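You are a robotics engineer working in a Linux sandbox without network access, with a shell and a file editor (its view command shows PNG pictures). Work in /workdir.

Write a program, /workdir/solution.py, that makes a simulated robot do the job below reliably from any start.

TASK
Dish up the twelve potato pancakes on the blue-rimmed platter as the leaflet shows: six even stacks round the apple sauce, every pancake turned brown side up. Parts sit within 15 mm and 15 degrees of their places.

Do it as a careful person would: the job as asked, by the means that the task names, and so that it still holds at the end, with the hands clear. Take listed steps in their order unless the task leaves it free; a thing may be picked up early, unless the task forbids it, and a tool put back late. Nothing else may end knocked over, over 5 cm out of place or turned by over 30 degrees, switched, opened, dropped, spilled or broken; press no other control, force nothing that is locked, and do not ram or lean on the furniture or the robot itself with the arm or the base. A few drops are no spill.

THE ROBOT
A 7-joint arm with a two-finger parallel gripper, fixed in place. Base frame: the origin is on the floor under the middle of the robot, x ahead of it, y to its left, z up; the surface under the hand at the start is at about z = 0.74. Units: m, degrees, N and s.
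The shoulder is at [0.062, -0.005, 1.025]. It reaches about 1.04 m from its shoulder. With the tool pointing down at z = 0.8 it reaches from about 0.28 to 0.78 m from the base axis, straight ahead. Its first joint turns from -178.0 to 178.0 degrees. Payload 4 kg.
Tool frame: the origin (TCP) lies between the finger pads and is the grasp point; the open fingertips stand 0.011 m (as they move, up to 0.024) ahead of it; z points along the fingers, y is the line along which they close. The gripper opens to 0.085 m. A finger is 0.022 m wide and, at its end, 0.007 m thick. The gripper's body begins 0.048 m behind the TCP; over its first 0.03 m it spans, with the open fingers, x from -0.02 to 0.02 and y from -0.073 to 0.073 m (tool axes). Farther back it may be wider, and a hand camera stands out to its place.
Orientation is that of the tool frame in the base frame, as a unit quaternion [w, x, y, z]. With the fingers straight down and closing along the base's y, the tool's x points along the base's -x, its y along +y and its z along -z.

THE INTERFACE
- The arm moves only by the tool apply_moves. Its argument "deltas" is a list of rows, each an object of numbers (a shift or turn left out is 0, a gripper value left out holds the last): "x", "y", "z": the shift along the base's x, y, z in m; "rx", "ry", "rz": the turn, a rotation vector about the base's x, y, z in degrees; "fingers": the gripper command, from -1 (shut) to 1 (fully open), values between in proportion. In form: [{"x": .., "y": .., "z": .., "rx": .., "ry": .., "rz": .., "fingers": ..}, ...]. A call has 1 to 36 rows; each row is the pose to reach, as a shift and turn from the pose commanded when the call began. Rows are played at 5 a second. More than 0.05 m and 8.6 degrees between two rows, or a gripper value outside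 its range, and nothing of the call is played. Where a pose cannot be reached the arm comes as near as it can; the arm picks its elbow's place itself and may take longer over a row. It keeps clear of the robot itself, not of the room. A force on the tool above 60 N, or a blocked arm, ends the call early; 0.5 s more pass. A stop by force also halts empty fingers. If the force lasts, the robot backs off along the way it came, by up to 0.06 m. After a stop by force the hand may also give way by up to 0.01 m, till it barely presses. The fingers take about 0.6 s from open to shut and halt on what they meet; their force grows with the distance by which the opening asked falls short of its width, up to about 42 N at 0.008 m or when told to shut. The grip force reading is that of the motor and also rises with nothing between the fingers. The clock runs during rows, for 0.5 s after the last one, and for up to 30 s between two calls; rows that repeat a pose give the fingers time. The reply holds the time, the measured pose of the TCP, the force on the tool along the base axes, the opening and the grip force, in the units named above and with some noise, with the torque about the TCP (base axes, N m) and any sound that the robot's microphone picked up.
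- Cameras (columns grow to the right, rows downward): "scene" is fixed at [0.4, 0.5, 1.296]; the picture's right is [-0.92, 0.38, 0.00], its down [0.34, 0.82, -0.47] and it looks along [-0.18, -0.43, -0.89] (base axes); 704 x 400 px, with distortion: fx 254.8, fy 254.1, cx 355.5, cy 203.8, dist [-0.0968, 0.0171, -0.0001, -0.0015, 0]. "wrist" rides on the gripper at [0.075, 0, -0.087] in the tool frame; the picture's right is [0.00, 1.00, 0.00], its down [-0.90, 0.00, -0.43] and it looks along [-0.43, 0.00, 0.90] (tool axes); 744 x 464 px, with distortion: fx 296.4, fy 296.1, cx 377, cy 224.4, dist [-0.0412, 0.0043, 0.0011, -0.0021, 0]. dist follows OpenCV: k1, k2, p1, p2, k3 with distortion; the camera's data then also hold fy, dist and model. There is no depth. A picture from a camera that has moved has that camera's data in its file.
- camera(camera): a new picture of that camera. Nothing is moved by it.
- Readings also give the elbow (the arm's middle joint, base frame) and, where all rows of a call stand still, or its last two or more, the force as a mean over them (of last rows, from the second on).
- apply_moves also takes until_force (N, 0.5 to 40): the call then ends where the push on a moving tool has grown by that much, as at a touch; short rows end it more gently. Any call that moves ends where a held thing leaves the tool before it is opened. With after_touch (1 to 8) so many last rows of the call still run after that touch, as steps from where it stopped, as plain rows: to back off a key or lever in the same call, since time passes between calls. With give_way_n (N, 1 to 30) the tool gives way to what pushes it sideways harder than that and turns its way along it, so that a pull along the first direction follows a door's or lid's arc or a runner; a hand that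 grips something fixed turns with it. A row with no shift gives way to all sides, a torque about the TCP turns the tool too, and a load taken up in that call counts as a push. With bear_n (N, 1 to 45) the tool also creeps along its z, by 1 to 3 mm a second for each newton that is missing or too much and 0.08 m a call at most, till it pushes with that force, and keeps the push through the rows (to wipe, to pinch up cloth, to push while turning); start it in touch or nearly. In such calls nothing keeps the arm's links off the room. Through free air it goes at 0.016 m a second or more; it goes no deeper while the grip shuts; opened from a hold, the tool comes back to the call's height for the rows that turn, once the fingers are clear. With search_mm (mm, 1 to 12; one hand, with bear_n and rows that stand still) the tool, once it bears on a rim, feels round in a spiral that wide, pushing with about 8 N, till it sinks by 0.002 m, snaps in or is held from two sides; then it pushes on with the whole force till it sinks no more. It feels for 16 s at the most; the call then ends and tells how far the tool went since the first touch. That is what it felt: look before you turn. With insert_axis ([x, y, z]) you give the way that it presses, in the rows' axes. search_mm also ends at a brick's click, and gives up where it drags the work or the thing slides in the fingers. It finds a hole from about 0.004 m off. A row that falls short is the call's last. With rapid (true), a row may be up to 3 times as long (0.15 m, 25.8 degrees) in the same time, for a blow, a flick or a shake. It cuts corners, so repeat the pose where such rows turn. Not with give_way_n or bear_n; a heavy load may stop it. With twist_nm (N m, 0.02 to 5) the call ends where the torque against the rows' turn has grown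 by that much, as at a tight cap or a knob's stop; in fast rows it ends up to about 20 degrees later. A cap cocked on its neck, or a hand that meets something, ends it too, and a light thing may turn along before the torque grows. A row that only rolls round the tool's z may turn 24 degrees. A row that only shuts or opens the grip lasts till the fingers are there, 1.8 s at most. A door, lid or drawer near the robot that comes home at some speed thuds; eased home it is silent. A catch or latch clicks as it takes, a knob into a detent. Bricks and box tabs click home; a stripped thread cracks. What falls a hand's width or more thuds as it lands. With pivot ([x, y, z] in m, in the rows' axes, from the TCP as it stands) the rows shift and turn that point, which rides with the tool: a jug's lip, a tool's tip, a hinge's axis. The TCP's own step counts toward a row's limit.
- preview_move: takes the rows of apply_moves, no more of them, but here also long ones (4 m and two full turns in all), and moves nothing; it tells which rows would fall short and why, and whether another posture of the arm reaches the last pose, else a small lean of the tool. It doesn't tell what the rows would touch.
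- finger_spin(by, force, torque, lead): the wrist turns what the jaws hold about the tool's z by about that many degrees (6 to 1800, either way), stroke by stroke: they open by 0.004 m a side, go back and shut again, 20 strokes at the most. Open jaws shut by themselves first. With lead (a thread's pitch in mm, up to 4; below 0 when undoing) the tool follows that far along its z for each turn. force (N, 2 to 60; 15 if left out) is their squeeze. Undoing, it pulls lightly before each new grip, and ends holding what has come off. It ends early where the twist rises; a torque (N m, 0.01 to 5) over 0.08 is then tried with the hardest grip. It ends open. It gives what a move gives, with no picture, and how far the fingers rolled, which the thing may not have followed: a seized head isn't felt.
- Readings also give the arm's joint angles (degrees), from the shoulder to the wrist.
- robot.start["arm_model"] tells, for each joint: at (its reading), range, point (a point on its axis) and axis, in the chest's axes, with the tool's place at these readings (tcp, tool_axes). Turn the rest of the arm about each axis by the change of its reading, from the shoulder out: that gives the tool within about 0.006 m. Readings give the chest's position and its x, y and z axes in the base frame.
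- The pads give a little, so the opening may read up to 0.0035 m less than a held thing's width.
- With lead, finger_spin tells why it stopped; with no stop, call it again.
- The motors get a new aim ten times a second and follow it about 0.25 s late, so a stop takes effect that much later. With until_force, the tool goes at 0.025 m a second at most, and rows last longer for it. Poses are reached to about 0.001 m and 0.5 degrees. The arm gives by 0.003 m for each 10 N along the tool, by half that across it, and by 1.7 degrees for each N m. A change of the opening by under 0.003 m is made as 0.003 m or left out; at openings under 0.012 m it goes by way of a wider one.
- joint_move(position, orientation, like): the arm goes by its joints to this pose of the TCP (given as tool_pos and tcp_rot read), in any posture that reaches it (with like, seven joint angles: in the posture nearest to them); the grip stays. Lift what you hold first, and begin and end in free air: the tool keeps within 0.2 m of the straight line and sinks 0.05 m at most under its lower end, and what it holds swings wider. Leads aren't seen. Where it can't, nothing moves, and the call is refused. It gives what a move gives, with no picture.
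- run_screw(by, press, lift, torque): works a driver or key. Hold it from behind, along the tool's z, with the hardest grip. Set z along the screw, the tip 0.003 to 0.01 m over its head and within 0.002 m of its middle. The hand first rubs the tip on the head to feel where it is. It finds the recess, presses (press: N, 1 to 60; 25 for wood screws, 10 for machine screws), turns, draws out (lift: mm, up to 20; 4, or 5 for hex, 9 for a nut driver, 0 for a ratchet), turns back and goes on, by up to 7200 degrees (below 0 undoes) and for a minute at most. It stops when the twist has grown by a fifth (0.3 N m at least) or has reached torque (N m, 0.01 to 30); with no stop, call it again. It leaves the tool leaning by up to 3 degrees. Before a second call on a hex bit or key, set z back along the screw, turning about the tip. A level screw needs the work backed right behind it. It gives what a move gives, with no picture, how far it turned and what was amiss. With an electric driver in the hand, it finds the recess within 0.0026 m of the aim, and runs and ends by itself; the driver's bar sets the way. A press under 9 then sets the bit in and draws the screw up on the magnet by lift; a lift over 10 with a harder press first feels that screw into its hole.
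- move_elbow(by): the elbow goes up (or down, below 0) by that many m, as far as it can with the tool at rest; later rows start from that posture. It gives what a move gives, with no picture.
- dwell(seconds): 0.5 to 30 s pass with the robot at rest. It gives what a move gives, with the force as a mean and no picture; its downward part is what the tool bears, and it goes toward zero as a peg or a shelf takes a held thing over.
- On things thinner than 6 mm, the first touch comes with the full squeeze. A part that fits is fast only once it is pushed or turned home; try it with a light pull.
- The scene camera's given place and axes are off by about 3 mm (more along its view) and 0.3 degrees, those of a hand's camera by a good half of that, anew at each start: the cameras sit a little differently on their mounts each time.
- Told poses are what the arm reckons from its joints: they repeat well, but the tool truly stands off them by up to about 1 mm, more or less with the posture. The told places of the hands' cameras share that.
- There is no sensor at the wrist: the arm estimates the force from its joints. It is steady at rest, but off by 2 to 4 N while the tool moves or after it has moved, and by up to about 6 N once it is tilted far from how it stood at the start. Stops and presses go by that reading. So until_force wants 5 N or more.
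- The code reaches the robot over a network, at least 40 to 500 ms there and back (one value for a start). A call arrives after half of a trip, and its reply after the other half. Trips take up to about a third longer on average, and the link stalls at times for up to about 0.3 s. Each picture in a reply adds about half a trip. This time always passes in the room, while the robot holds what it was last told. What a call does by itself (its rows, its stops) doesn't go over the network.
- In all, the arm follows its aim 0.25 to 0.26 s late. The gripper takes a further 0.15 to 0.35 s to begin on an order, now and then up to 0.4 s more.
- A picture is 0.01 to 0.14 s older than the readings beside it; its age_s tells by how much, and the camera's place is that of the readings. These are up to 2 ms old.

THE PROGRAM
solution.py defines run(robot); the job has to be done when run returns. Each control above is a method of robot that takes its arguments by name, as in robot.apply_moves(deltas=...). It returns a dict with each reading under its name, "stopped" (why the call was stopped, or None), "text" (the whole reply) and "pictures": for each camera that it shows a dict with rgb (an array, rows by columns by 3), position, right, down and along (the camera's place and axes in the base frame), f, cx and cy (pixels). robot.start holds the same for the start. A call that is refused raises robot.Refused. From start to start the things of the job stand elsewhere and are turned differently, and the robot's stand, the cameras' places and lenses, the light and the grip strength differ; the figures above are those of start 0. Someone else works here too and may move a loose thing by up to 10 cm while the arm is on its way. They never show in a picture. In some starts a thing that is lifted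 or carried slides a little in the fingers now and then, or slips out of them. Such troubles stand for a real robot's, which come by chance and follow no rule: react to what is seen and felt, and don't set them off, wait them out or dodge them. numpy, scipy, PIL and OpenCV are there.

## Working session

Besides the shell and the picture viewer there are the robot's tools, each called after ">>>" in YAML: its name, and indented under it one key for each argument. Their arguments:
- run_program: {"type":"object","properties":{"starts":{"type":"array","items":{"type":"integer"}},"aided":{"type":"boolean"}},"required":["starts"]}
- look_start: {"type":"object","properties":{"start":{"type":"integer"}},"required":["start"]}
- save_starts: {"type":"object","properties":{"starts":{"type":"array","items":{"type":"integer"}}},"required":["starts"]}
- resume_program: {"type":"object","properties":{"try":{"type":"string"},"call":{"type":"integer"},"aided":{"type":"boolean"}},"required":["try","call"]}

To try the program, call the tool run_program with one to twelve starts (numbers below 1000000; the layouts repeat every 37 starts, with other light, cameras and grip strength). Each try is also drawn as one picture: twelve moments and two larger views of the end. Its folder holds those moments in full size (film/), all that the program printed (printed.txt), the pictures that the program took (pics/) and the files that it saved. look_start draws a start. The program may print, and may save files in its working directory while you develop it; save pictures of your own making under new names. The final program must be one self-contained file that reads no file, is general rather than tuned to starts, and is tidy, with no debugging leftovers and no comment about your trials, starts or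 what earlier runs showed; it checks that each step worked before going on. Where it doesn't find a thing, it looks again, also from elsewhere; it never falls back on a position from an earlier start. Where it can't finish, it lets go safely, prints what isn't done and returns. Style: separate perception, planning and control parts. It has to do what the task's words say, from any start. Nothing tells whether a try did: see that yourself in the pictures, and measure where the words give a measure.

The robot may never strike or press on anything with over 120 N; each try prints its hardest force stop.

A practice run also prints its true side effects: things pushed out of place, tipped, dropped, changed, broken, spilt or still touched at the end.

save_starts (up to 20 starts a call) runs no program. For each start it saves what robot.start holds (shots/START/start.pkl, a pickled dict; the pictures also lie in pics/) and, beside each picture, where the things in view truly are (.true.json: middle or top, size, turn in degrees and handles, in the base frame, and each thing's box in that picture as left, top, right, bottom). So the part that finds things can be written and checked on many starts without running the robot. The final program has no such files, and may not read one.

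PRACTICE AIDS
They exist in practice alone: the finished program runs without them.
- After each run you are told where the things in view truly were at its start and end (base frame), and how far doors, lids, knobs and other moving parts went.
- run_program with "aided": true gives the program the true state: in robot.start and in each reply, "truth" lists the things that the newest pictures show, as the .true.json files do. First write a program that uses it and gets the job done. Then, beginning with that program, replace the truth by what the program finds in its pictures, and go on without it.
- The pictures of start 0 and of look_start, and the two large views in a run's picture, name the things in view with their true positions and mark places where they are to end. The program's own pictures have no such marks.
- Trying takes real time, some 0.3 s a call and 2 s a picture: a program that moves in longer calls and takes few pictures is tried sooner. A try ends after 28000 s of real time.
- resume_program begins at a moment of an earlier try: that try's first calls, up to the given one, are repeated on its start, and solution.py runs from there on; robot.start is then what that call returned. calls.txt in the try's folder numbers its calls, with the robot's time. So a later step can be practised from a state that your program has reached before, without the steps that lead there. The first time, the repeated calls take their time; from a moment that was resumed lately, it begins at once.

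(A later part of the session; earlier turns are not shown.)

```bash
cd /workdir; cat my/src/1_perception.py
```

```text
# ============================================================================
# Perception
# ============================================================================

FOOD_WARMTH = 0.26      # colour measures, all relative to the green of the table
BLUE_WARMTH = -0.35
BROWN_REDNESS = 0.29
SAUCE_YELLOWNESS = 0.32
WORST_MISFIT = 0.45


class View:
    """One picture, its camera model and the colour measures taken from it."""

    def __init__(self, picture, tool=None, opening=FULL_OPENING):
        self.origin = np.array(picture["position"], float)
        self.axes = np.array([picture[name] for name in ("right", "down", "along")], float)
        self.focal = np.array([picture["f"], picture.get("fy", picture["f"])])
        self.principal = np.array([picture["cx"], picture["cy"]])
        self.distortion = np.array(picture.get("dist", np.zeros(5)), float)
        rgb = cv2.GaussianBlur(np.asarray(picture["rgb"], np.float32), (0, 0), 0.8)
        self.clear = np.ones(rgb.shape[:2], np.float32)
        if tool is not None:
            self._mask_hand(tool, opening)
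        red, green, blue = cv2.split(np.log(rgb + 6))
        redness, yellowness = red - green, green - blue
        table = self._table_colour(redness, yellowness, rgb[..., 1])
        redness, yellowness = redness - table[0], yellowness - table[1]
        off_green = cv2.GaussianBlur(np.hypot(redness, yellowness), (0, 0), 1.0)
        red_cut_off, green_cut_off = cv2.split(np.clip((rgb[..., :2] - 238) / 12, 0, 1))
        self.redness = redness + red_cut_off * np.maximum(0.16 - redness, 0)
        self.yellowness = yellowness + green_cut_off * 0.12
        self.warmth = self.redness + self.yellowness
        self.food = ((self.warmth > FOOD_WARMTH) & (rgb[..., 0] > 0.7 * table[2])).astype(np.float32)
        self.blue = (self.warmth < BLUE_WARMTH).astype(np.float32)
        self.green = (off_green < 0.11).astype(np.float32)
        ridges = cv2.morphologyEx(red, cv2.MORPH_TOPHAT, np.ones((7, 7), np.uint8))
        self.wire = np.clip(ridges / 0.15, 0, 1) * (1 - np.maximum(self.food, self.blue))

    def _mask_hand(self, tool, opening):
        for corners in finger_parts(opening) + knuckle_parts(opening):
            local = (tool.to_base(corners) - self.origin) @ self.axes.T
            pixels = local[:, :2] / local[:, 2:] * self.focal + self.principal
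            cv2.fillConvexPoly(self.clear, cv2.convexHull(pixels.astype(np.int32)), 0)
        self.clear = cv2.erode(self.clear, np.ones((13, 13), np.uint8))

    def _table_colour(self, redness, yellowness, brightness):
        """The commonest greenish colour; it serves as the picture's white balance."""
        greenish = ((yellowness - redness > 0.1) & (yellowness > 0.03) & (yellowness < 0.4)
                    & (redness < 0.17) & (brightness > 40) & (brightness < 215) & (self.clear > 0))
        if greenish.sum() < 500:
            return 0.0, 0.22, 100.0
        return [np.median(measure[greenish]) for measure in (redness, yellowness, brightness)]

    def project(self, points):
        """Pixels of base-frame points; points outside the lens's field land far off the picture."""
        local = (points - self.origin) @ self.axes.T
        depth = np.maximum(local[..., 2], 1e-4)
        x, y = local[..., 0] / depth, local[..., 1] / depth
        k1, k2, p1, p2, k3 = self.distortion
        r2 = np.minimum(x * x + y * y, 10.0)
        radial = 1 + r2 * (k1 + r2 * (k2 + r2 * k3))
        bent = np.stack([x * radial + 2 * p1 * x * y + p2 * (r2 + 2 * x * x),
                         y * radial + 2 * p2 * x * y + p1 * (r2 + 2 * y * y)], axis=-1)
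        return np.where((r2 < 4.0)[..., None], bent * self.focal + self.principal, -1e3)

    def sample(self, points, *measures):
        """Whether each point is in clear view, then the named measures there."""
        pixels = np.atleast_2d(self.project(points).T).T.astype(np.float32)
        pixels = pixels.reshape(-1, *pixels.shape[-2:]) if pixels.ndim < 3 else pixels
        values = [cv2.remap(getattr(self, name), pixels, None, cv2.INTER_LINEAR).reshape(points.shape[:-1])
                  for name in ("clear", *measures)]
        return [values[0] > 0.99, *values[1:]]

    def shows(self, centre, radius=0.035):
        """The share of a level ring round `centre` that is in clear view."""
        return self.sample(centre + radius * bearing(np.arange(0, 360, 20)))[0].mean()


class Grid:
    """A square map of the table, seen from above."""

    def __init__(self, centre, reach, cell):
        self.cell = cell
        self.corner = np.asarray(centre[:2]) - reach
        self.size = int(round(2 * reach / cell)) + 1
        self.xy = self.corner + cell * np.moveaxis(np.indices((self.size, self.size)), 0, -1)

    def points(self, z):
        return np.dstack([self.xy, np.full(self.xy.shape[:2], z)])

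    def index(self, points):
        cells = np.clip(np.rint((points[..., :2] - self.corner) / self.cell), 0, self.size - 1).astype(int)
        return cells[..., 0], cells[..., 1]

    def paint(self, views, measure, z):
        """A measure's mean over the views on the plane at height z, and where it is known."""
        total, count = np.zeros((2, self.size, self.size), np.float32)
        points = self.points(z)
        for view in views:
            clear, values = view.sample(points, measure)
            total += clear * values
            count += clear
        return total / np.maximum(count, 1), count > 0

    def match(self, image, *zones):
        """For each cell, the weighted means of `image` over (weight, mask) zones centred there."""
        kernel = sum(weight * mask / mask.sum() for weight, mask in zones)
        return cv2.filter2D(image.astype(np.float32), -1, kernel.astype(np.float32),
                            borderType=cv2.BORDER_CONSTANT)

    def offsets(self, reach):
        cells = int(reach / self.cell)
        return self.cell * (np.moveaxis(np.indices((2 * cells + 1,) * 2), 0, -1) - cells)

    def peak(self, score):
        index = np.unravel_index(np.argmax(score), score.shape)
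        return self.xy[index], float(score[index])


def find_platter(views, near, reach):
    """The middle of the platter's floor, from its blue band; None if too little of that shows."""
    grid = Grid(near, reach + PLATTER_RADIUS, 0.002)
    blue, _ = grid.paint(views, "blue", BLUE_BAND_Z)
    off_band = np.abs(np.linalg.norm(grid.offsets(0.15), axis=-1) - BLUE_BAND_RADIUS)
    centre, score = grid.peak(grid.match(blue, (1, off_band < 0.005), (-1, (off_band > 0.012) & (off_band < 0.02))))
    if score < 0.2:
        return None
    band = grid.xy[(blue > 0.4) & (np.abs(level_distance(grid.xy, centre) - BLUE_BAND_RADIUS) < 0.01)]
    if np.linalg.norm(unit(band - centre).mean(axis=0)) > 0.85:
        return None
    fit = least_squares(lambda c: 1000 * (level_distance(band, c) - BLUE_BAND_RADIUS), centre, x_scale=0.001)
    return at_height(fit.x, PLATTER_FLOOR)


def best_placement(grid, image, zones_of, reach, headings, allowed):
    """Where and how turned a pattern of zones fits `image` best, and how well."""
    offsets = grid.offsets(reach)

    def best_at(heading):
        local = Placed(np.zeros(2), heading).local(offsets)
        centre, score = grid.peak(np.where(allowed, grid.match(image, *zones_of(local)), -np.inf))
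        return score, Placed(at_height(centre, TABLE), heading)

    _, coarse = max(map(best_at, headings), key=lambda result: result[0])
    return max(map(best_at, coarse.heading + np.arange(-2.0, 2.1, 1.0)), key=lambda result: result[0])


def find_rack(views, near, reach, avoid=()):
    """A rack within `reach` of `near`: a wire frame with wires inside it and none outside."""
    grid = Grid(near, reach + 0.19, 0.003)
    wire, known = grid.paint(views, "wire", RACK_TOP - 0.002)

    def zones(local):
        outside = np.max(np.abs(local) - RACK_HALF, axis=-1)
        return ((0.5, np.abs(outside + 0.002) < 0.003), (0.5, outside < -0.005),
                (-1, (outside > 0.004) & (outside < 0.016)))

    allowed = known & (level_distance(grid.xy, near) < reach)
    for other in avoid:
        allowed &= level_distance(grid.xy, other) > 0.18
    if not allowed.any():
        return None
    score, rack = best_placement(grid, wire, zones, 0.19, np.arange(0, 180, 4.0), allowed)
    return rack if score > 0.12 else None


def find_leaflet(views, platter):
    """The leaflet's front edge: a straight border behind the platter, with table before and beside it."""
    grid = Grid(platter, 0.75, 0.005)
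    green, known = grid.paint(views, "green", TABLE)

    def zones(local):
        behind, aside = local[..., 0], np.abs(local[..., 1]) - LEAFLET_HALF_WIDTH
        return ((0.4, (aside < 0) & (behind < -0.003) & (behind > -0.025)),
                (-0.4, (aside < 0) & (behind > 0.003) & (behind < 0.025)),
                (0.2, (aside > 0.012) & (aside < 0.04) & (np.abs(behind - 0.01) < 0.015)))

    outward = heading_of(platter)
    allowed = ((grid.xy - platter[:2]) @ bearing(outward)[:2] > 0.12) & (level_distance(grid.xy, platter) < 0.5)
    score, leaflet = best_placement(grid, known * (2 * green - 1), zones, 0.26,
                                    outward + np.arange(-60, 61, 4.0), allowed)
    return leaflet if score > 0.55 else None


def find_blobs(views, near, reach):
    """Places where something of a pancake's or the sauce's colour and size may lie."""
    grid = Grid(near, reach + 0.06, 0.002)
    points = grid.points(RACK_TOP + 0.005)
    distance = np.linalg.norm(grid.offsets(0.05), axis=-1)
    blobs = []
    for view in views:
        clear, food = view.sample(points, "food")
        score = grid.match(food * clear, (1, distance < 0.02), (-1, (distance > 0.038) & (distance < 0.048)))
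        score = cv2.GaussianBlur(score, (0, 0), 2.0)
        peaks = (score > 0.25) & (score >= cv2.dilate(score, np.ones((17, 17), np.uint8)))
        blobs += zip(score[peaks], points[peaks])
    blobs.sort(key=lambda blob: -blob[0])
    return [place for _, place in blobs if level_distance(place, near) < reach]


class Outline:
    """The edge of a round thing in several views, as sight lines that graze it."""

    SPOKES = np.arange(0, 360, 7.5)
    RADII = np.arange(0.0, 0.046, 0.0005)
    FAN = np.radians(np.arange(-80, 81, 8))

    def __init__(self, views, centre):
        origins, planes, ends, self.spokes_in_view = [], [], [], 0
        for view in views:
            across, along = plane_axes(unit(centre - view.origin))
            spokes = bearing(self.SPOKES)[:, :2] @ np.array([across, along])
            clear, warmth = view.sample(centre + self.RADII[:, None] * spokes[:, None], "warmth")
            if clear[:, :30].mean() < 0.7:
                continue
            half_core = np.clip(0.5 * np.median(warmth[clear & (self.RADII < 0.012)]), 0.2, 0.42)
            last = np.argmax(np.cumsum(clear * np.clip((warmth - half_core) / 0.1, -1.5, 1), axis=1), axis=1)
            beyond = np.minimum(last + 5, len(self.RADII) - 1)
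            in_view = clear[np.arange(len(last)), beyond] & clear[np.arange(len(last)), last]
            found = in_view & (last > 4) & (last < len(self.RADII) - 4)
            self.spokes_in_view += in_view.sum()
            edge = centre + (self.RADII[last[found], None] + 0.00025) * spokes[found]
            sight = unit(edge - view.origin)
            sideways = unit(np.cross(sight, spokes[found]))
            outward = np.cross(sideways, sight)
            planes.append(np.cos(self.FAN)[:, None] * outward[:, None] + np.sin(self.FAN)[:, None] * sideways[:, None])
            ends.append(edge)
            origins.append(view.origin)
        self.origins = origins
        self.planes = np.concatenate(planes) if planes else np.zeros((0, len(self.FAN), 3))
        self.offsets = np.einsum("nkj,nj->nk", self.planes, np.concatenate(ends) if ends else np.zeros((0, 3)))

    def __len__(self):
        return len(self.planes)

    def gaps(self, centre, normal, radius, height, rounding):
        """By how many mm each sight line passes outside a cylinder with rounded edges."""
        axial = np.abs(self.planes @ normal)
        extent = ((radius - rounding) * np.sqrt(np.maximum(1 - axial ** 2, 1e-9))
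                  + (height / 2 - rounding) * axial + rounding)
        return 1000 * np.max(self.offsets - self.planes @ centre - extent, axis=1)

    def fit(self, shape, start, scale, firmness=0.0):
        """Fit the values that `shape` turns into a cylinder; `firmness` ties them to their start.

        Blur makes bright things look a little larger, so a common swell is fitted too.  Gives the
        values and the misfit: 0 where all the visible edge lies on the model, 1 where none does.
        """
        def residuals(steps):
            gaps = self.gaps(*shape(start + scale * steps[1:])) - steps[0]
            return np.r_[gaps / np.sqrt(1 + (gaps / 2.0) ** 2), 1.5 * steps[0], firmness * steps[1:]]

        result = least_squares(residuals, np.zeros(len(start) + 1), xtol=1e-3, ftol=1e-3, max_nfev=30)
        agreement = np.sum(1 - (result.fun[:len(self)] / 2.0) ** 2)
        return start + scale * result.x[1:], 1 - agreement / max(self.spokes_in_view, 1)


def cake_shape(centre, normal, layers=1):
    """The cylinder that a pancake fills, or a stack with that pancake on top."""
    return (centre - (layers - 1) * CAKE_THICKNESS / 2 * normal, normal,
            CAKE_RADIUS + 0.0005, layers * CAKE_THICKNESS, 0.004)


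def sauce_shape(cup):
    return cup + SAUCE_ABOVE_MIDDLE * UP, UP, SAUCE_RADIUS, 0.0, 0.0


def is_sauce(views, place):
    """Whether the food at `place` is of a deeper yellow than any pancake."""
    disc = place + np.arange(0.002, 0.018, 0.002)[:, None, None] * bearing(np.arange(0, 360, 15))
    samples = [view.sample(disc, "food", "yellowness", "redness") for view in views]
    excess = np.concatenate([(yellow - red)[clear & (food > 0.5)] for clear, food, yellow, red in samples])
    return len(excess) > 20 and np.median(excess) > SAUCE_YELLOWNESS


def is_on_table(views, place):
    """Whether the table's green shows round `place`."""
    ring = place + np.array([0.04, 0.05, 0.06])[:, None, None] * bearing(np.arange(0, 360, 10))
    return any(np.mean(np.multiply(*view.sample(ring, "green"))) > 0.2 for view in views)


def fit_cup(views, guess, scene):
    """The middle of the upright cup near `guess`, from the round of its sauce; or None."""
    fits = []
    for floor in [PLATTER_FLOOR] if scene.on_platter(guess) else [TABLE, RACK_TOP]:
        centre, misfit = at_height(guess, floor + CUP_HEIGHT / 2), 1.0
        for _ in range(3):
            outline = Outline(views, sauce_shape(centre)[0])
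            if len(outline) >= 20:
                place, misfit = outline.fit(lambda v: sauce_shape(at_height(v, centre[2])), centre[:2], 0.001)
                centre = at_height(place, centre[2])
        fits.append((misfit, centre))
    misfit, centre = min(fits, key=lambda fit: fit[0])
    return centre if misfit < 0.55 else None


def floors_at(scene, place):
    """The heights of what may bear a thing at `place`."""
    if scene.on_platter(place):
        return PLATTER_FLOOR + CAKE_THICKNESS * np.arange(3)
    return np.array([TABLE, RACK_TOP])


def fit_flat(outline, guess, scene):
    """The level pancake or stack that fits the outline best."""
    fits = []
    for index, floor in enumerate(floors_at(scene, guess)):
        z, layers = floor + CAKE_THICKNESS / 2, 1 + index * scene.on_platter(guess)
        values, misfit = outline.fit(lambda v: cake_shape(at_height(v, z), UP, layers), guess[:2], 0.001)
        fits.append(Pancake(at_height(values, z), UP, layers=layers, misfit=misfit))
    return min(fits, key=lambda fit: fit.misfit)


def fit_leaning(outline, guess, scene):
    """The freely turned pancake that fits the outline best, set down on a floor that is near enough."""
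    def normal(values):
        return Rotation.from_rotvec([values[3], values[4], 0.0]).apply(UP)

    values, misfit = min((outline.fit(lambda v: cake_shape(v[:3], normal(v)), np.r_[guess, 0.6 * lean[:2]],
                                      np.array([0.001, 0.001, 0.001, 0.04, 0.04]))
                          for lean in bearing(np.arange(0, 360, 90))), key=lambda fit: fit[1])
    cake = Pancake(values[:3], normal(values) * np.sign(normal(values)[2]), misfit=misfit)
    tilt = np.radians(cake.tilt)
    lowest = cake.centre[2] - (CAKE_RADIUS - 0.003) * np.sin(tilt) - 0.003 * np.cos(tilt) - 0.003
    rise = min(floors_at(scene, cake.centre) - lowest, key=abs)
    if abs(rise) < 0.008:
        sight = np.mean(outline.origins, axis=0) - cake.centre
        cake.centre = cake.centre + rise * sight / sight[2]
    return cake


def face_redness(views, centre, normal):
    """How red the face is that `normal` points out of, in the views that show it; else None."""
    face = (centre + normal * CAKE_THICKNESS / 2 + np.array([0.005, 0.011, 0.017])[:, None, None]
            * (bearing(np.arange(0, 360, 20))[:, :2] @ np.array(plane_axes(normal))))
    values = [redness[clear] for view in views if angle_between(unit(view.origin - centre), normal) < 80
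              for clear, redness in [view.sample(face, "redness")]]
    values = np.concatenate(values) if values else []
    return np.percentile(values, 65) if len(values) > 15 else None


def fit_pancake(views, guess, scene):
    """The pancake or stack near `guess`, flat if that explains its outline; or None."""
    cake = None
    for _ in range(3):
        outline = Outline(views, guess)
        if len(outline) < 20:
            return None
        cake = fit_flat(outline, guess, scene)
        if len(outline.origins) > 1 and cake.misfit > 0.15:
            leaning = fit_leaning(outline, guess, scene)
            if leaning.tilt > 8 and leaning.misfit < cake.misfit - 0.1:
                cake = leaning
        moved, guess = np.linalg.norm(cake.centre - guess), cake.centre
        if moved < 0.003:
            break
    if cake.misfit > WORST_MISFIT or not TABLE < cake.centre[2] < TABLE + 0.06:
        return None
    redness = face_redness(views, cake.centre, cake.normal)
    if redness is None:
        cake.normal = -cake.normal
        redness = face_redness(views, cake.centre, cake.normal)
    if redness is None:
        return None
    cake.brown_up = redness > BROWN_REDNESS
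    cake.redness = redness; cake.views = len(outline.origins)
    return cake


def is_behind_leaflet(scene, place):
    if scene.leaflet is None:
        return False
    behind, aside = scene.leaflet.local(place)
    return behind > 0 and abs(aside) < LEAFLET_HALF_WIDTH + 0.5 * behind


def find_food(views, near, reach, scene):
    """The pancakes within `reach` of `near`, and the cup if it is there too."""
    pancakes, cup, tried = [], None, []
    for place in find_blobs(views, near, reach):
        if (any(level_distance(place, other) < 0.012 for other in tried) or is_behind_leaflet(scene, place)
                or any(level_distance(place, cake.centre) < 0.025 for cake in pancakes)):
            continue
        tried.append(place)
        if level_distance(place, scene.platter) > PLATTER_RADIUS + CAKE_RADIUS and not is_on_table(views, place):
            continue
        if is_sauce(views, place):
            cup = fit_cup(views, place, scene) if cup is None else cup
            continue
        cake = fit_pancake(views, place, scene)
        if cake and all(np.linalg.norm(cake.centre - other.centre) > 0.02 for other in pancakes):
            pancakes.append(cake)
    return [cake for cake in pancakes if cup is None or level_distance(cake.centre, cup) > CUP_RADIUS], cup


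def lies_as_believed(view, thing):
    """Whether a close picture shows the pancake, or the cup, where it is believed to be."""
    def shape(shift):
        if isinstance(thing, Pancake):
            return cake_shape(thing.centre + at_height(shift, 0.0), thing.normal, thing.layers)
        return sauce_shape(thing + at_height(shift, 0.0))

    outline = Outline([view], shape(np.zeros(2))[0])
    if len(outline) < 10:
        return False
    shift, misfit = outline.fit(shape, np.zeros(2), 0.001, firmness=0.3)
    return misfit < 0.65 and np.linalg.norm(shift) < 0.008


def platter_has_moved(view, platter):
    """Whether the picture shows no blue band where it should."""
    radii = BLUE_BAND_RADIUS + np.arange(-0.004, 0.0041, 0.002)
    band = at_height(platter, BLUE_BAND_Z) + radii[:, None, None] * bearing(np.arange(0, 360, 3))
    clear, blue, food = view.sample(band, "blue", "food")
    in_view = clear.all(axis=0) & (food.max(axis=0) < 0.5)
    return in_view.sum() > 8 and np.mean(blue.max(axis=0)[in_view] > 0.5) < 0.5


def fit_in_hand(view, tool, hold):
    """How a held pancake seems to differ from `hold`: shifts along the tool's x and z, and in tilt."""
    outline = Outline([view], tool.place + tool.axes @ hold.centre)

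    def shape(values):
        seen = slid(hold, values)
        return cake_shape(tool.place + tool.axes @ seen.centre, tool.axes @ seen.normal)

    if len(outline) < 16:
        return None
    values, misfit = outline.fit(shape, np.zeros(3), np.array([0.001, 0.001, 2.0]), firmness=0.3)
    return values if misfit < 0.6 else None


def slid(hold, by):
    return replace(hold, centre=hold.centre + [by[0], 0.0, by[1]], tilt=hold.tilt + by[2])
```

```bash
cd /workdir; cat my/src/2_planning.py
```

```text
# ============================================================================
# Planning
# ============================================================================

CARRY_HEIGHT = TABLE + 0.078        # of a carried pancake's middle
CUP_CARRY_HEIGHT = TABLE + 0.08
RELEASE_GAP = 0.002
TURN_OVER = 114.0                   # well past upright, so that the pancake tips the right way
TIP_DISTANCE = 0.018                # it lands this much nearer to the wrist than it was let go
PLACE_TOLERANCE = 0.008
CARRY_COST = 8.0                    # for each m that a thing is carried
HEADINGS = np.arange(0.0, 360.0, 10.0)


class Arm:
    """Kinematics.  Planned postures keep the third joint at zero, so that the elbow stays up."""

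    def __init__(self, start):
        model = start["arm_model"]
        points = np.vstack([model["point"], model["tcp"]]) @ start["chest axes"] + start["chest position"]
        self.shoulder = at_height(points[0], points[1][2])
        self.upper, self.fore, self.hand = np.linalg.norm(np.diff(points[[1, 3, 5, 7]], axis=0), axis=1)
        self.limits = np.array(model["range"], float)

    def pose(self, posture):
        upper = Rotation.from_euler("ZY", posture[..., :2], degrees=True)
        fore = upper * Rotation.from_euler("ZY", posture[..., 2:4] * [-1, 1], degrees=True)
        hand = fore * Rotation.from_euler("ZYZ", posture[..., 4:] * [-1, 1, -1] + [0, 0, 180], degrees=True)
        place = self.shoulder + self.upper * upper.apply(UP) + self.fore * fore.apply(UP) + self.hand * hand.apply(UP)
        return Pose(place, hand.as_matrix())

    def postures(self, poses):
        """For n poses, the 2 n postures: first with the wrist bent one way, then the other way."""
        wrist = poses.place - self.hand * poses.axes[..., 2] - self.shoulder
        stretch = (np.sum(wrist ** 2, axis=-1) - self.upper ** 2 - self.fore ** 2) / (2 * self.upper * self.fore)
        elbow = np.arccos(np.clip(stretch, -1, 1))
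        lean = angle_between(unit(wrist), UP) - np.degrees(
            np.arctan2(self.fore * np.sin(elbow), self.upper + self.fore * np.cos(elbow)))
        base, elbow = heading_of(wrist), np.degrees(elbow)
        fore = Rotation.from_euler("ZY", np.c_[base, lean + elbow], degrees=True)
        rest = fore.inv().as_matrix() @ poses.axes
        one_way = np.c_[base, lean, 0 * base, elbow, -heading_of(rest[..., 2]),
                        angle_between(rest[..., 2], UP), heading_of(rest[:, 2])]
        other_way = one_way * [1, 1, 1, 1, 1, -1, 1] + [0, 0, 0, 0, 180, 0, 180]
        return (np.vstack([one_way, other_way]) + 180) % 360 - 180

    def strain(self, postures):
        """A cost that grows near joint limits and a straight wrist; infinite where too near a limit."""
        margin = np.minimum(postures - self.limits[:, 0], self.limits[:, 1] - postures)
        cost = (2 * np.exp(-margin / 10).sum(axis=-1) + np.exp(-(postures[..., 3] - 20) / 12)
                + 1.5 * np.exp(-np.abs(postures[..., 5]) / 12))
        return np.where((margin.min(axis=-1) > 5) & (postures[..., 3] > 20), cost, np.inf)

    def brought_to(self, posture, place):
        """The posture with the same wrist angles whose tool comes nearest to `place`."""
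        free = [0, 1, 3]
        low, high = self.limits[free, 0] + 6, self.limits[free, 1] - 6

        def changed(angles):
            result = posture.copy()
            result[free] = angles
            return result

        fit = least_squares(lambda angles: 1000 * (self.pose(changed(angles)).place - place),
                            np.clip(posture[free], low, high), bounds=(low, high), xtol=1e-4)
        return changed(fit.x)


def effort(one_posture, other_posture):
    """A cost for moving between postures."""
    return np.linalg.norm(one_posture - other_posture, axis=-1) / 200


def surface_points(parts, spacing):
    """The corners of convex parts, and points between them about `spacing` apart."""
    share = np.linspace(0, 1, 9)[:, None, None, None]
    between = np.vstack([(share * part[:, None] + (1 - share) * part).reshape(-1, 3) for part in parts])
    _, kept = np.unique(np.rint(between / spacing), axis=0, return_index=True)
    return np.vstack([*parts, between[kept]])


@cache
def hand_points():
    """Points on the fingers, and on the rest of the hand, both open and closed on a pancake."""
    openings = (OPEN, CLOSED_ON_CAKE)
    fingers = surface_points([part for opening in openings for part in finger_parts(opening)], 0.008)
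    knuckles = surface_points([part for opening in openings for part in knuckle_parts(opening)], 0.02)
    return fingers, np.vstack([knuckles, surface_points(wrist_parts(), 0.035)])


def outside(*excesses):
    """Signed distance from a solid, given by how far a point exceeds it in each direction."""
    excesses = np.array(excesses)
    return np.linalg.norm(np.maximum(excesses, 0), axis=0) + np.minimum(excesses.max(axis=0), 0)


def gaps_to_things(scene, poses, points):
    """For each thing in the scene (rows) and each pose (columns), the least distance of the tool's points."""
    points = poses.to_base(points)
    z = points[..., 2]
    gaps = [z - TABLE, points[..., 0] - 0.02]
    if scene.platter is not None:
        radial = level_distance(points, scene.platter)
        gaps.append(np.minimum(outside(radial - PLATTER_RADIUS, z - PLATTER_FLOOR),
                               outside(np.abs(radial - 0.126) - 0.01, z - PLATTER_RIM)))
    for rack in scene.racks:
        gaps.append(outside(*np.moveaxis(np.abs(rack.local(points)) - RACK_HALF, -1, 0), z - RACK_TOP))
    if scene.cup is not None:
        gaps.append(outside(level_distance(points, scene.cup) - CUP_RADIUS, z - scene.cup[2] - CUP_HEIGHT / 2))
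    if scene.leaflet is not None:
        behind, aside = np.moveaxis(scene.leaflet.local(points), -1, 0)
        lean = np.radians(LEAFLET_LEAN)
        gaps.append(outside((z - TABLE) * np.sin(lean) - behind * np.cos(lean), behind - LEAFLET_DEPTH,
                            np.abs(aside) - LEAFLET_HALF_WIDTH, z - TABLE - LEAFLET_HEIGHT) - 0.015)
    for cake in scene.pancakes:
        if level_distance(poses.place, cake.centre).min() < 0.25:
            offset = points - cake.centre
            axial = offset @ cake.normal
            radial = np.sqrt(np.maximum(np.sum(offset ** 2, axis=-1) - axial ** 2, 0))
            height = cake.layers * CAKE_THICKNESS
            gaps.append(outside(radial - CAKE_RADIUS, np.abs(axial + (height - CAKE_THICKNESS) / 2) - height / 2))
    return np.array([gap.min(axis=-1) for gap in gaps])


def crowding(scene, poses):
    """A cost that grows as the hand comes near to things; infinite where it would touch."""
    fingers, body = (gaps_to_things(scene, poses, points) for points in hand_points())
    cost = 3 * np.exp(-np.maximum(fingers, 0) / 0.004).sum(axis=0) + 3 * np.exp(-np.maximum(body, 0) / 0.007).sum(axis=0)
    return np.where((fingers.min(axis=0) > 0.0007) & (body.min(axis=0) > 0.005), cost, np.inf)


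@dataclass
class Stop:
    """A pose at which the fingers close or open, the posture above it, and the cost of using it."""
    pose: Pose
    hover: np.ndarray
    cost: np.ndarray

    def __getitem__(self, index):
        return Stop(self.pose[index], self.hover[index], self.cost[index])


@dataclass
class Goal:
    """Places where a held thing may come to rest; with `wires`, it is to be turned over on a rack."""
    places: np.ndarray
    on_platter: bool
    wires: np.ndarray = None


def rated_stops(arm, scene, hold, centres, axes, extra_cost=0.0):
    """The usable stops among those that put the held thing's middle at `centres` with these tool axes."""
    poses = Pose(centres - axes @ hold.centre, axes)
    rise = np.maximum((CUP_CARRY_HEIGHT if hold.is_cup else CARRY_HEIGHT) - centres[..., 2:], 0.045)
    low, hover = arm.postures(poses), arm.postures(poses.shifted(rise * UP))
    cost = (arm.strain(low) + arm.strain(hover) + 2 * effort(low, hover)).reshape(2, -1) + extra_cost
    in_reach = np.isfinite(cost).any(axis=0)
    if in_reach.any():
        cost[:, in_reach] += crowding(scene, poses[in_reach])
    usable = np.flatnonzero(np.isfinite(cost))
    return Stop(poses[usable % len(axes)], hover[usable], cost.ravel()[usable])


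def cake_hold(tilt, depth):
    """The hold whose pads reach `depth` past the pancake's mid-plane and press across its middle."""
    sin, cos = np.sin(np.radians(abs(tilt))), np.cos(np.radians(tilt))
    half_chord = min(depth / max(sin, 1e-6), 2 * PAD_HALF_WIDTH) / 2
    return Hold(np.array([np.sign(tilt) * (half_chord - PAD_HALF_WIDTH), 0.0,
                          fingertip(CLOSED_ON_CAKE) - (depth - half_chord * sin) / cos]), tilt)


def grasp_stops(arm, scene, hold, centre, normal):
    first, second = plane_axes(normal)
    axes = np.c_[first, second, normal] @ hand_axes(HEADINGS, hold.tilt)
    return rated_stops(arm, scene, hold, centre, axes)


def release_stops(arm, scene, hold, goal, gap=RELEASE_GAP):
    headings = np.tile(HEADINGS, len(goal.places))
    centres = np.repeat(goal.places, len(HEADINGS), axis=0) + gap * UP
    tilt, extra_cost = hold.tilt, 0.0
    if goal.wires is not None:
        tilt = hold.tilt - np.sign(hold.tilt) * TURN_OVER
        centres += np.sign(tilt) * TIP_DISTANCE * bearing(headings) + 0.022 * UP
        along_wires = np.abs(np.sin(np.radians(headings - np.repeat(goal.wires, len(HEADINGS)))))
        extra_cost = 2.0 * (along_wires > 0.9)
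    return rated_stops(arm, scene, hold, centres, hand_axes(headings, tilt), extra_cost)


def plan_pick(arm, scene, posture, centre, normal, holds, goal, luck):
    """The cheapest (grasp, hold) that also allows a release at the goal, or None.

    `holds` are (hold, cost) pairs; `luck` gives costs to add, so that a retry differs.
    """
    best_cost, best = np.inf, None
    for hold, hold_cost in holds:
        grasps = grasp_stops(arm, scene, hold, centre, normal)
        releases = release_stops(arm, scene, hold, goal) if len(grasps.cost) else grasps
        if len(releases.cost):
            onward = np.min(releases.cost + CARRY_COST * level_distance(releases.pose.place, centre)
                            + effort(grasps.hover[:, None], releases.hover), axis=1)
            costs = hold_cost + grasps.cost + effort(posture, grasps.hover) / 2 + onward + luck(len(onward))
            if costs.min() < best_cost:
                best_cost, best = costs.min(), (grasps[np.argmin(costs)], hold)
    return best


def plan_cup(arm, scene, posture, luck):
    """(grasp, hold, goal) that take the cup to the platter's middle, or None."""
    goal = Goal(np.array([scene.platter + CUP_HEIGHT / 2 * UP]), on_platter=True)
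    holds = []
    for tilt in np.arange(0.0, 51.0, 10.0):
        hold = Hold(np.zeros(3), tilt, is_cup=True)
        holds.append((replace(hold, centre=np.array([0.0, 0.0, 0.008]) - 0.008 * hold.normal), tilt / 40))
    pick = plan_pick(arm, scene.without(scene.cup), posture, scene.cup, UP, holds, goal, luck)
    return pick and (*pick, goal)


def plan_pancake(arm, scene, posture, cake, luck):
    """(grasp, hold, goal): serve the pancake if possible, else turn it over, else move it; or None."""
    rest = scene.without(cake)
    level = [(cake_hold(tilt, depth), (tilt / 30) ** 2 + shallow) for tilt in np.arange(-50.0, 51.0, 10.0)
             for depth, shallow in ((0.0045, 0.0), (0.002, 3.0))]
    steep = [(cake_hold(tilt, 0.0047), 0.0) for tilt in (-60.0, -50.0, -45.0, 50.0, 55.0, 60.0)]
    brown = cake.normal if cake.brown_up else -cake.normal
    slots, spots = open_slots(rest, cake.centre), free_rack_spots(rest, cake.centre)
    ways = [(brown, level, slots), (brown, level, replace(spots, wires=None)),
            (-brown, steep, spots), (-brown, level, replace(spots, wires=None))]
    for normal, holds, goal in ways:
        if normal[2] > -0.3 and len(goal.places):
            pick = plan_pick(arm, rest, posture, cake.centre, normal, holds, goal, luck)
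            if pick:
                return (*pick, goal)
    return None


def plan_release(arm, scene, posture, hold, goal):
    """The cheapest stop at which to let go, from a little higher if the hand needs that."""
    for gap in (RELEASE_GAP, 0.004, 0.007) if len(goal.places) else ():
        stops = release_stops(arm, scene, hold, goal, gap)
        if len(stops.cost):
            way = level_distance(stops.pose.place, arm.pose(posture).place)
            return stops[np.argmin(stops.cost + CARRY_COST * way + effort(posture, stops.hover))]
    raise Setback("no way to put the load down")


def slot_places(scene):
    """Where the six stacks belong; two lie on the leaflet's left-to-right line, as it shows."""
    outward = heading_of(scene.platter) if scene.leaflet is None else scene.leaflet.heading
    return scene.platter + RING_RADIUS * bearing(outward + 90 + 360 / STACKS * np.arange(STACKS))


def is_served(scene, cake):
    return (cake.brown_up and cake.tilt < 8 and cake.layers <= LAYERS
            and level_distance(slot_places(scene), cake.centre).min() < PLACE_TOLERANCE)


def cup_is_served(scene):
    return scene.cup is not None and level_distance(scene.cup, scene.platter) < PLACE_TOLERANCE


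def open_slots(scene, near):
    """The two nearest open places of the lowest layer that is not complete."""
    places = []
    for slot in slot_places(scene):
        there = [cake for cake in scene.pancakes if level_distance(cake.centre, slot) < 2 * CAKE_RADIUS + 0.004]
        if not there:
            places.append((0, slot))
        elif len(there) == 1 and is_served(scene, there[0]):
            places.append((there[0].layers, at_height((slot + there[0].centre) / 2, slot[2])))
        else:
            places.append((0, None))
    layer = min(layers for layers, _ in places)
    places = [place + (layer + 0.5) * CAKE_THICKNESS * UP for layers, place in places
              if layers == layer < LAYERS and place is not None and cup_is_served(scene)]
    return Goal(np.array(sorted(places, key=lambda place: level_distance(place, near))[:2]), on_platter=True)


def free_rack_spots(scene, near):
    """Up to two roomy places on each rack, well inside its frame."""
    places, wires = [], []
    local = np.mgrid[-0.09:0.091:0.01, -0.04:0.041:0.01].reshape(2, -1).T
    for rack in scene.racks:
        spots = (rack.centre + local @ bearing(rack.heading + np.array([0.0, 90.0]))
                 + (RACK_TOP - TABLE + CAKE_THICKNESS / 2) * UP)
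        room = np.min([level_distance(spots, cake.centre) for cake in scene.pancakes]
                      + [np.full(len(spots), 0.11)], axis=0)
        merit = np.where(room > 0.075, room - 0.1 * level_distance(spots, near) - 0.2 * np.abs(local[:, 1]), -np.inf)
        for _ in range(2):
            if np.isfinite(merit.max()):
                places.append(spots[np.argmax(merit)])
                wires.append(rack.heading + 90)
                merit[level_distance(spots, places[-1]) < 0.06] = -np.inf
    return Goal(np.array(places), on_platter=False, wires=np.array(wires))


def next_pancake(scene, failures):
    """Strays on or against the platter come first, then brown sides, then pale ones; None if all are served."""
    def rank(cake):
        distance = level_distance(cake.centre, scene.platter)
        return failures(cake.centre), distance > PLATTER_RADIUS + CAKE_RADIUS, not cake.brown_up, distance

    return min((cake for cake in scene.pancakes if not is_served(scene, cake)), key=rank, default=None)


def plan_look(arm, scene, posture, target, distance, sight=-UP, baseline=0.0):
    """A posture for a picture of `target` along about `sight`, with room to go `baseline` to the right."""
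    headings, tilts = np.meshgrid(heading_of(target - arm.shoulder) + np.arange(-60, 61, 15), np.arange(-15, 66, 5))
    axes = hand_axes(headings.ravel(), tilts.ravel())
    sights = axes @ unit(np.array([-0.27, 0.0, 1.0]))
    middle = Pose(target - distance * sights - axes @ CAMERA_IN_TOOL, axes)
    ends = [middle.shifted(side * baseline / 2 * axes[..., 1]) for side in (-1, 1)]
    first, last = (arm.postures(end) for end in ends)
    body = np.vstack(hand_points())
    clear = np.minimum(*(gaps_to_things(scene, end, body).min(axis=0) for end in ends)) > 0.04
    cost = (arm.strain(first) + arm.strain(last) + effort(first, last) + effort(posture, first)
            + np.tile(np.where(clear, (angle_between(sights, sight) / 15) ** 2, np.inf), 2))
    if not np.isfinite(cost.min()):
        raise Setback("no pose to look from")
    return first[np.argmin(cost)]


def plan_route(arm, scene, start, end, hold, depth=0):
    """Postures to pass so that moves by the joints keep clear of things, and keep a load low and off the sauce."""
    share = np.linspace(0, 1, 25)[:, None]
    postures = start + share * (end - start)
    path = arm.pose(postures)
    first, last = path.place[[0, -1]] - arm.shoulder
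    radii = np.interp(share, [0, 1], np.linalg.norm([first[:2], last[:2]], axis=1))
    arc = arm.shoulder + radii * bearing(np.interp(share[:, 0], [0, 1], [heading_of(first), heading_of(last)]))
    arc[:, 2] += np.interp(share[:, 0], [0, 1], [first[2], last[2]])
    points = np.vstack([*hand_points(), *([hold.rim()] if hold else [])])
    gaps = gaps_to_things(scene, path, points).min(axis=0)
    faults = [min(0.022, gaps[0] - 0.004, gaps[-1] - 0.004) - gaps,
              np.linalg.norm(path.place - arc, axis=1) - (0.05 if hold else 0.12),
              min(path.place[[0, -1], 2]) - path.place[:, 2] - 0.035]
    if hold and scene.cup is not None:
        to_cup = level_distance(path.place, scene.cup)
        faults.append(min(0.062, to_cup[0] - 0.005, to_cup[-1] - 0.005) - to_cup)
    fault = np.max(faults, axis=0)
    if fault.max() <= 0:
        return [end]
    if depth == 4:
        raise Setback("no clear way for the arm")
    worst = np.clip(np.argmax(fault), 6, 18)
    place = arc[worst]
    if hold and scene.cup is not None and level_distance(place, scene.cup) < 0.09:
        place = at_height(scene.cup[:2] + 0.09 * unit(place[:2] - scene.cup[:2]), place[2])
    for step in range(25):
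        via = arm.brought_to(postures[worst], place + step * 0.008 * UP - max(step - 4, 0) * 0.008 * unit(place * [1, 1, 0]))
        if gaps_to_things(scene, arm.pose(via[None]), points).min() > 0.032:
            break
    return (plan_route(arm, scene, start, via, hold, depth + 1)
            + plan_route(arm, scene, via, end, hold, depth + 1))
```

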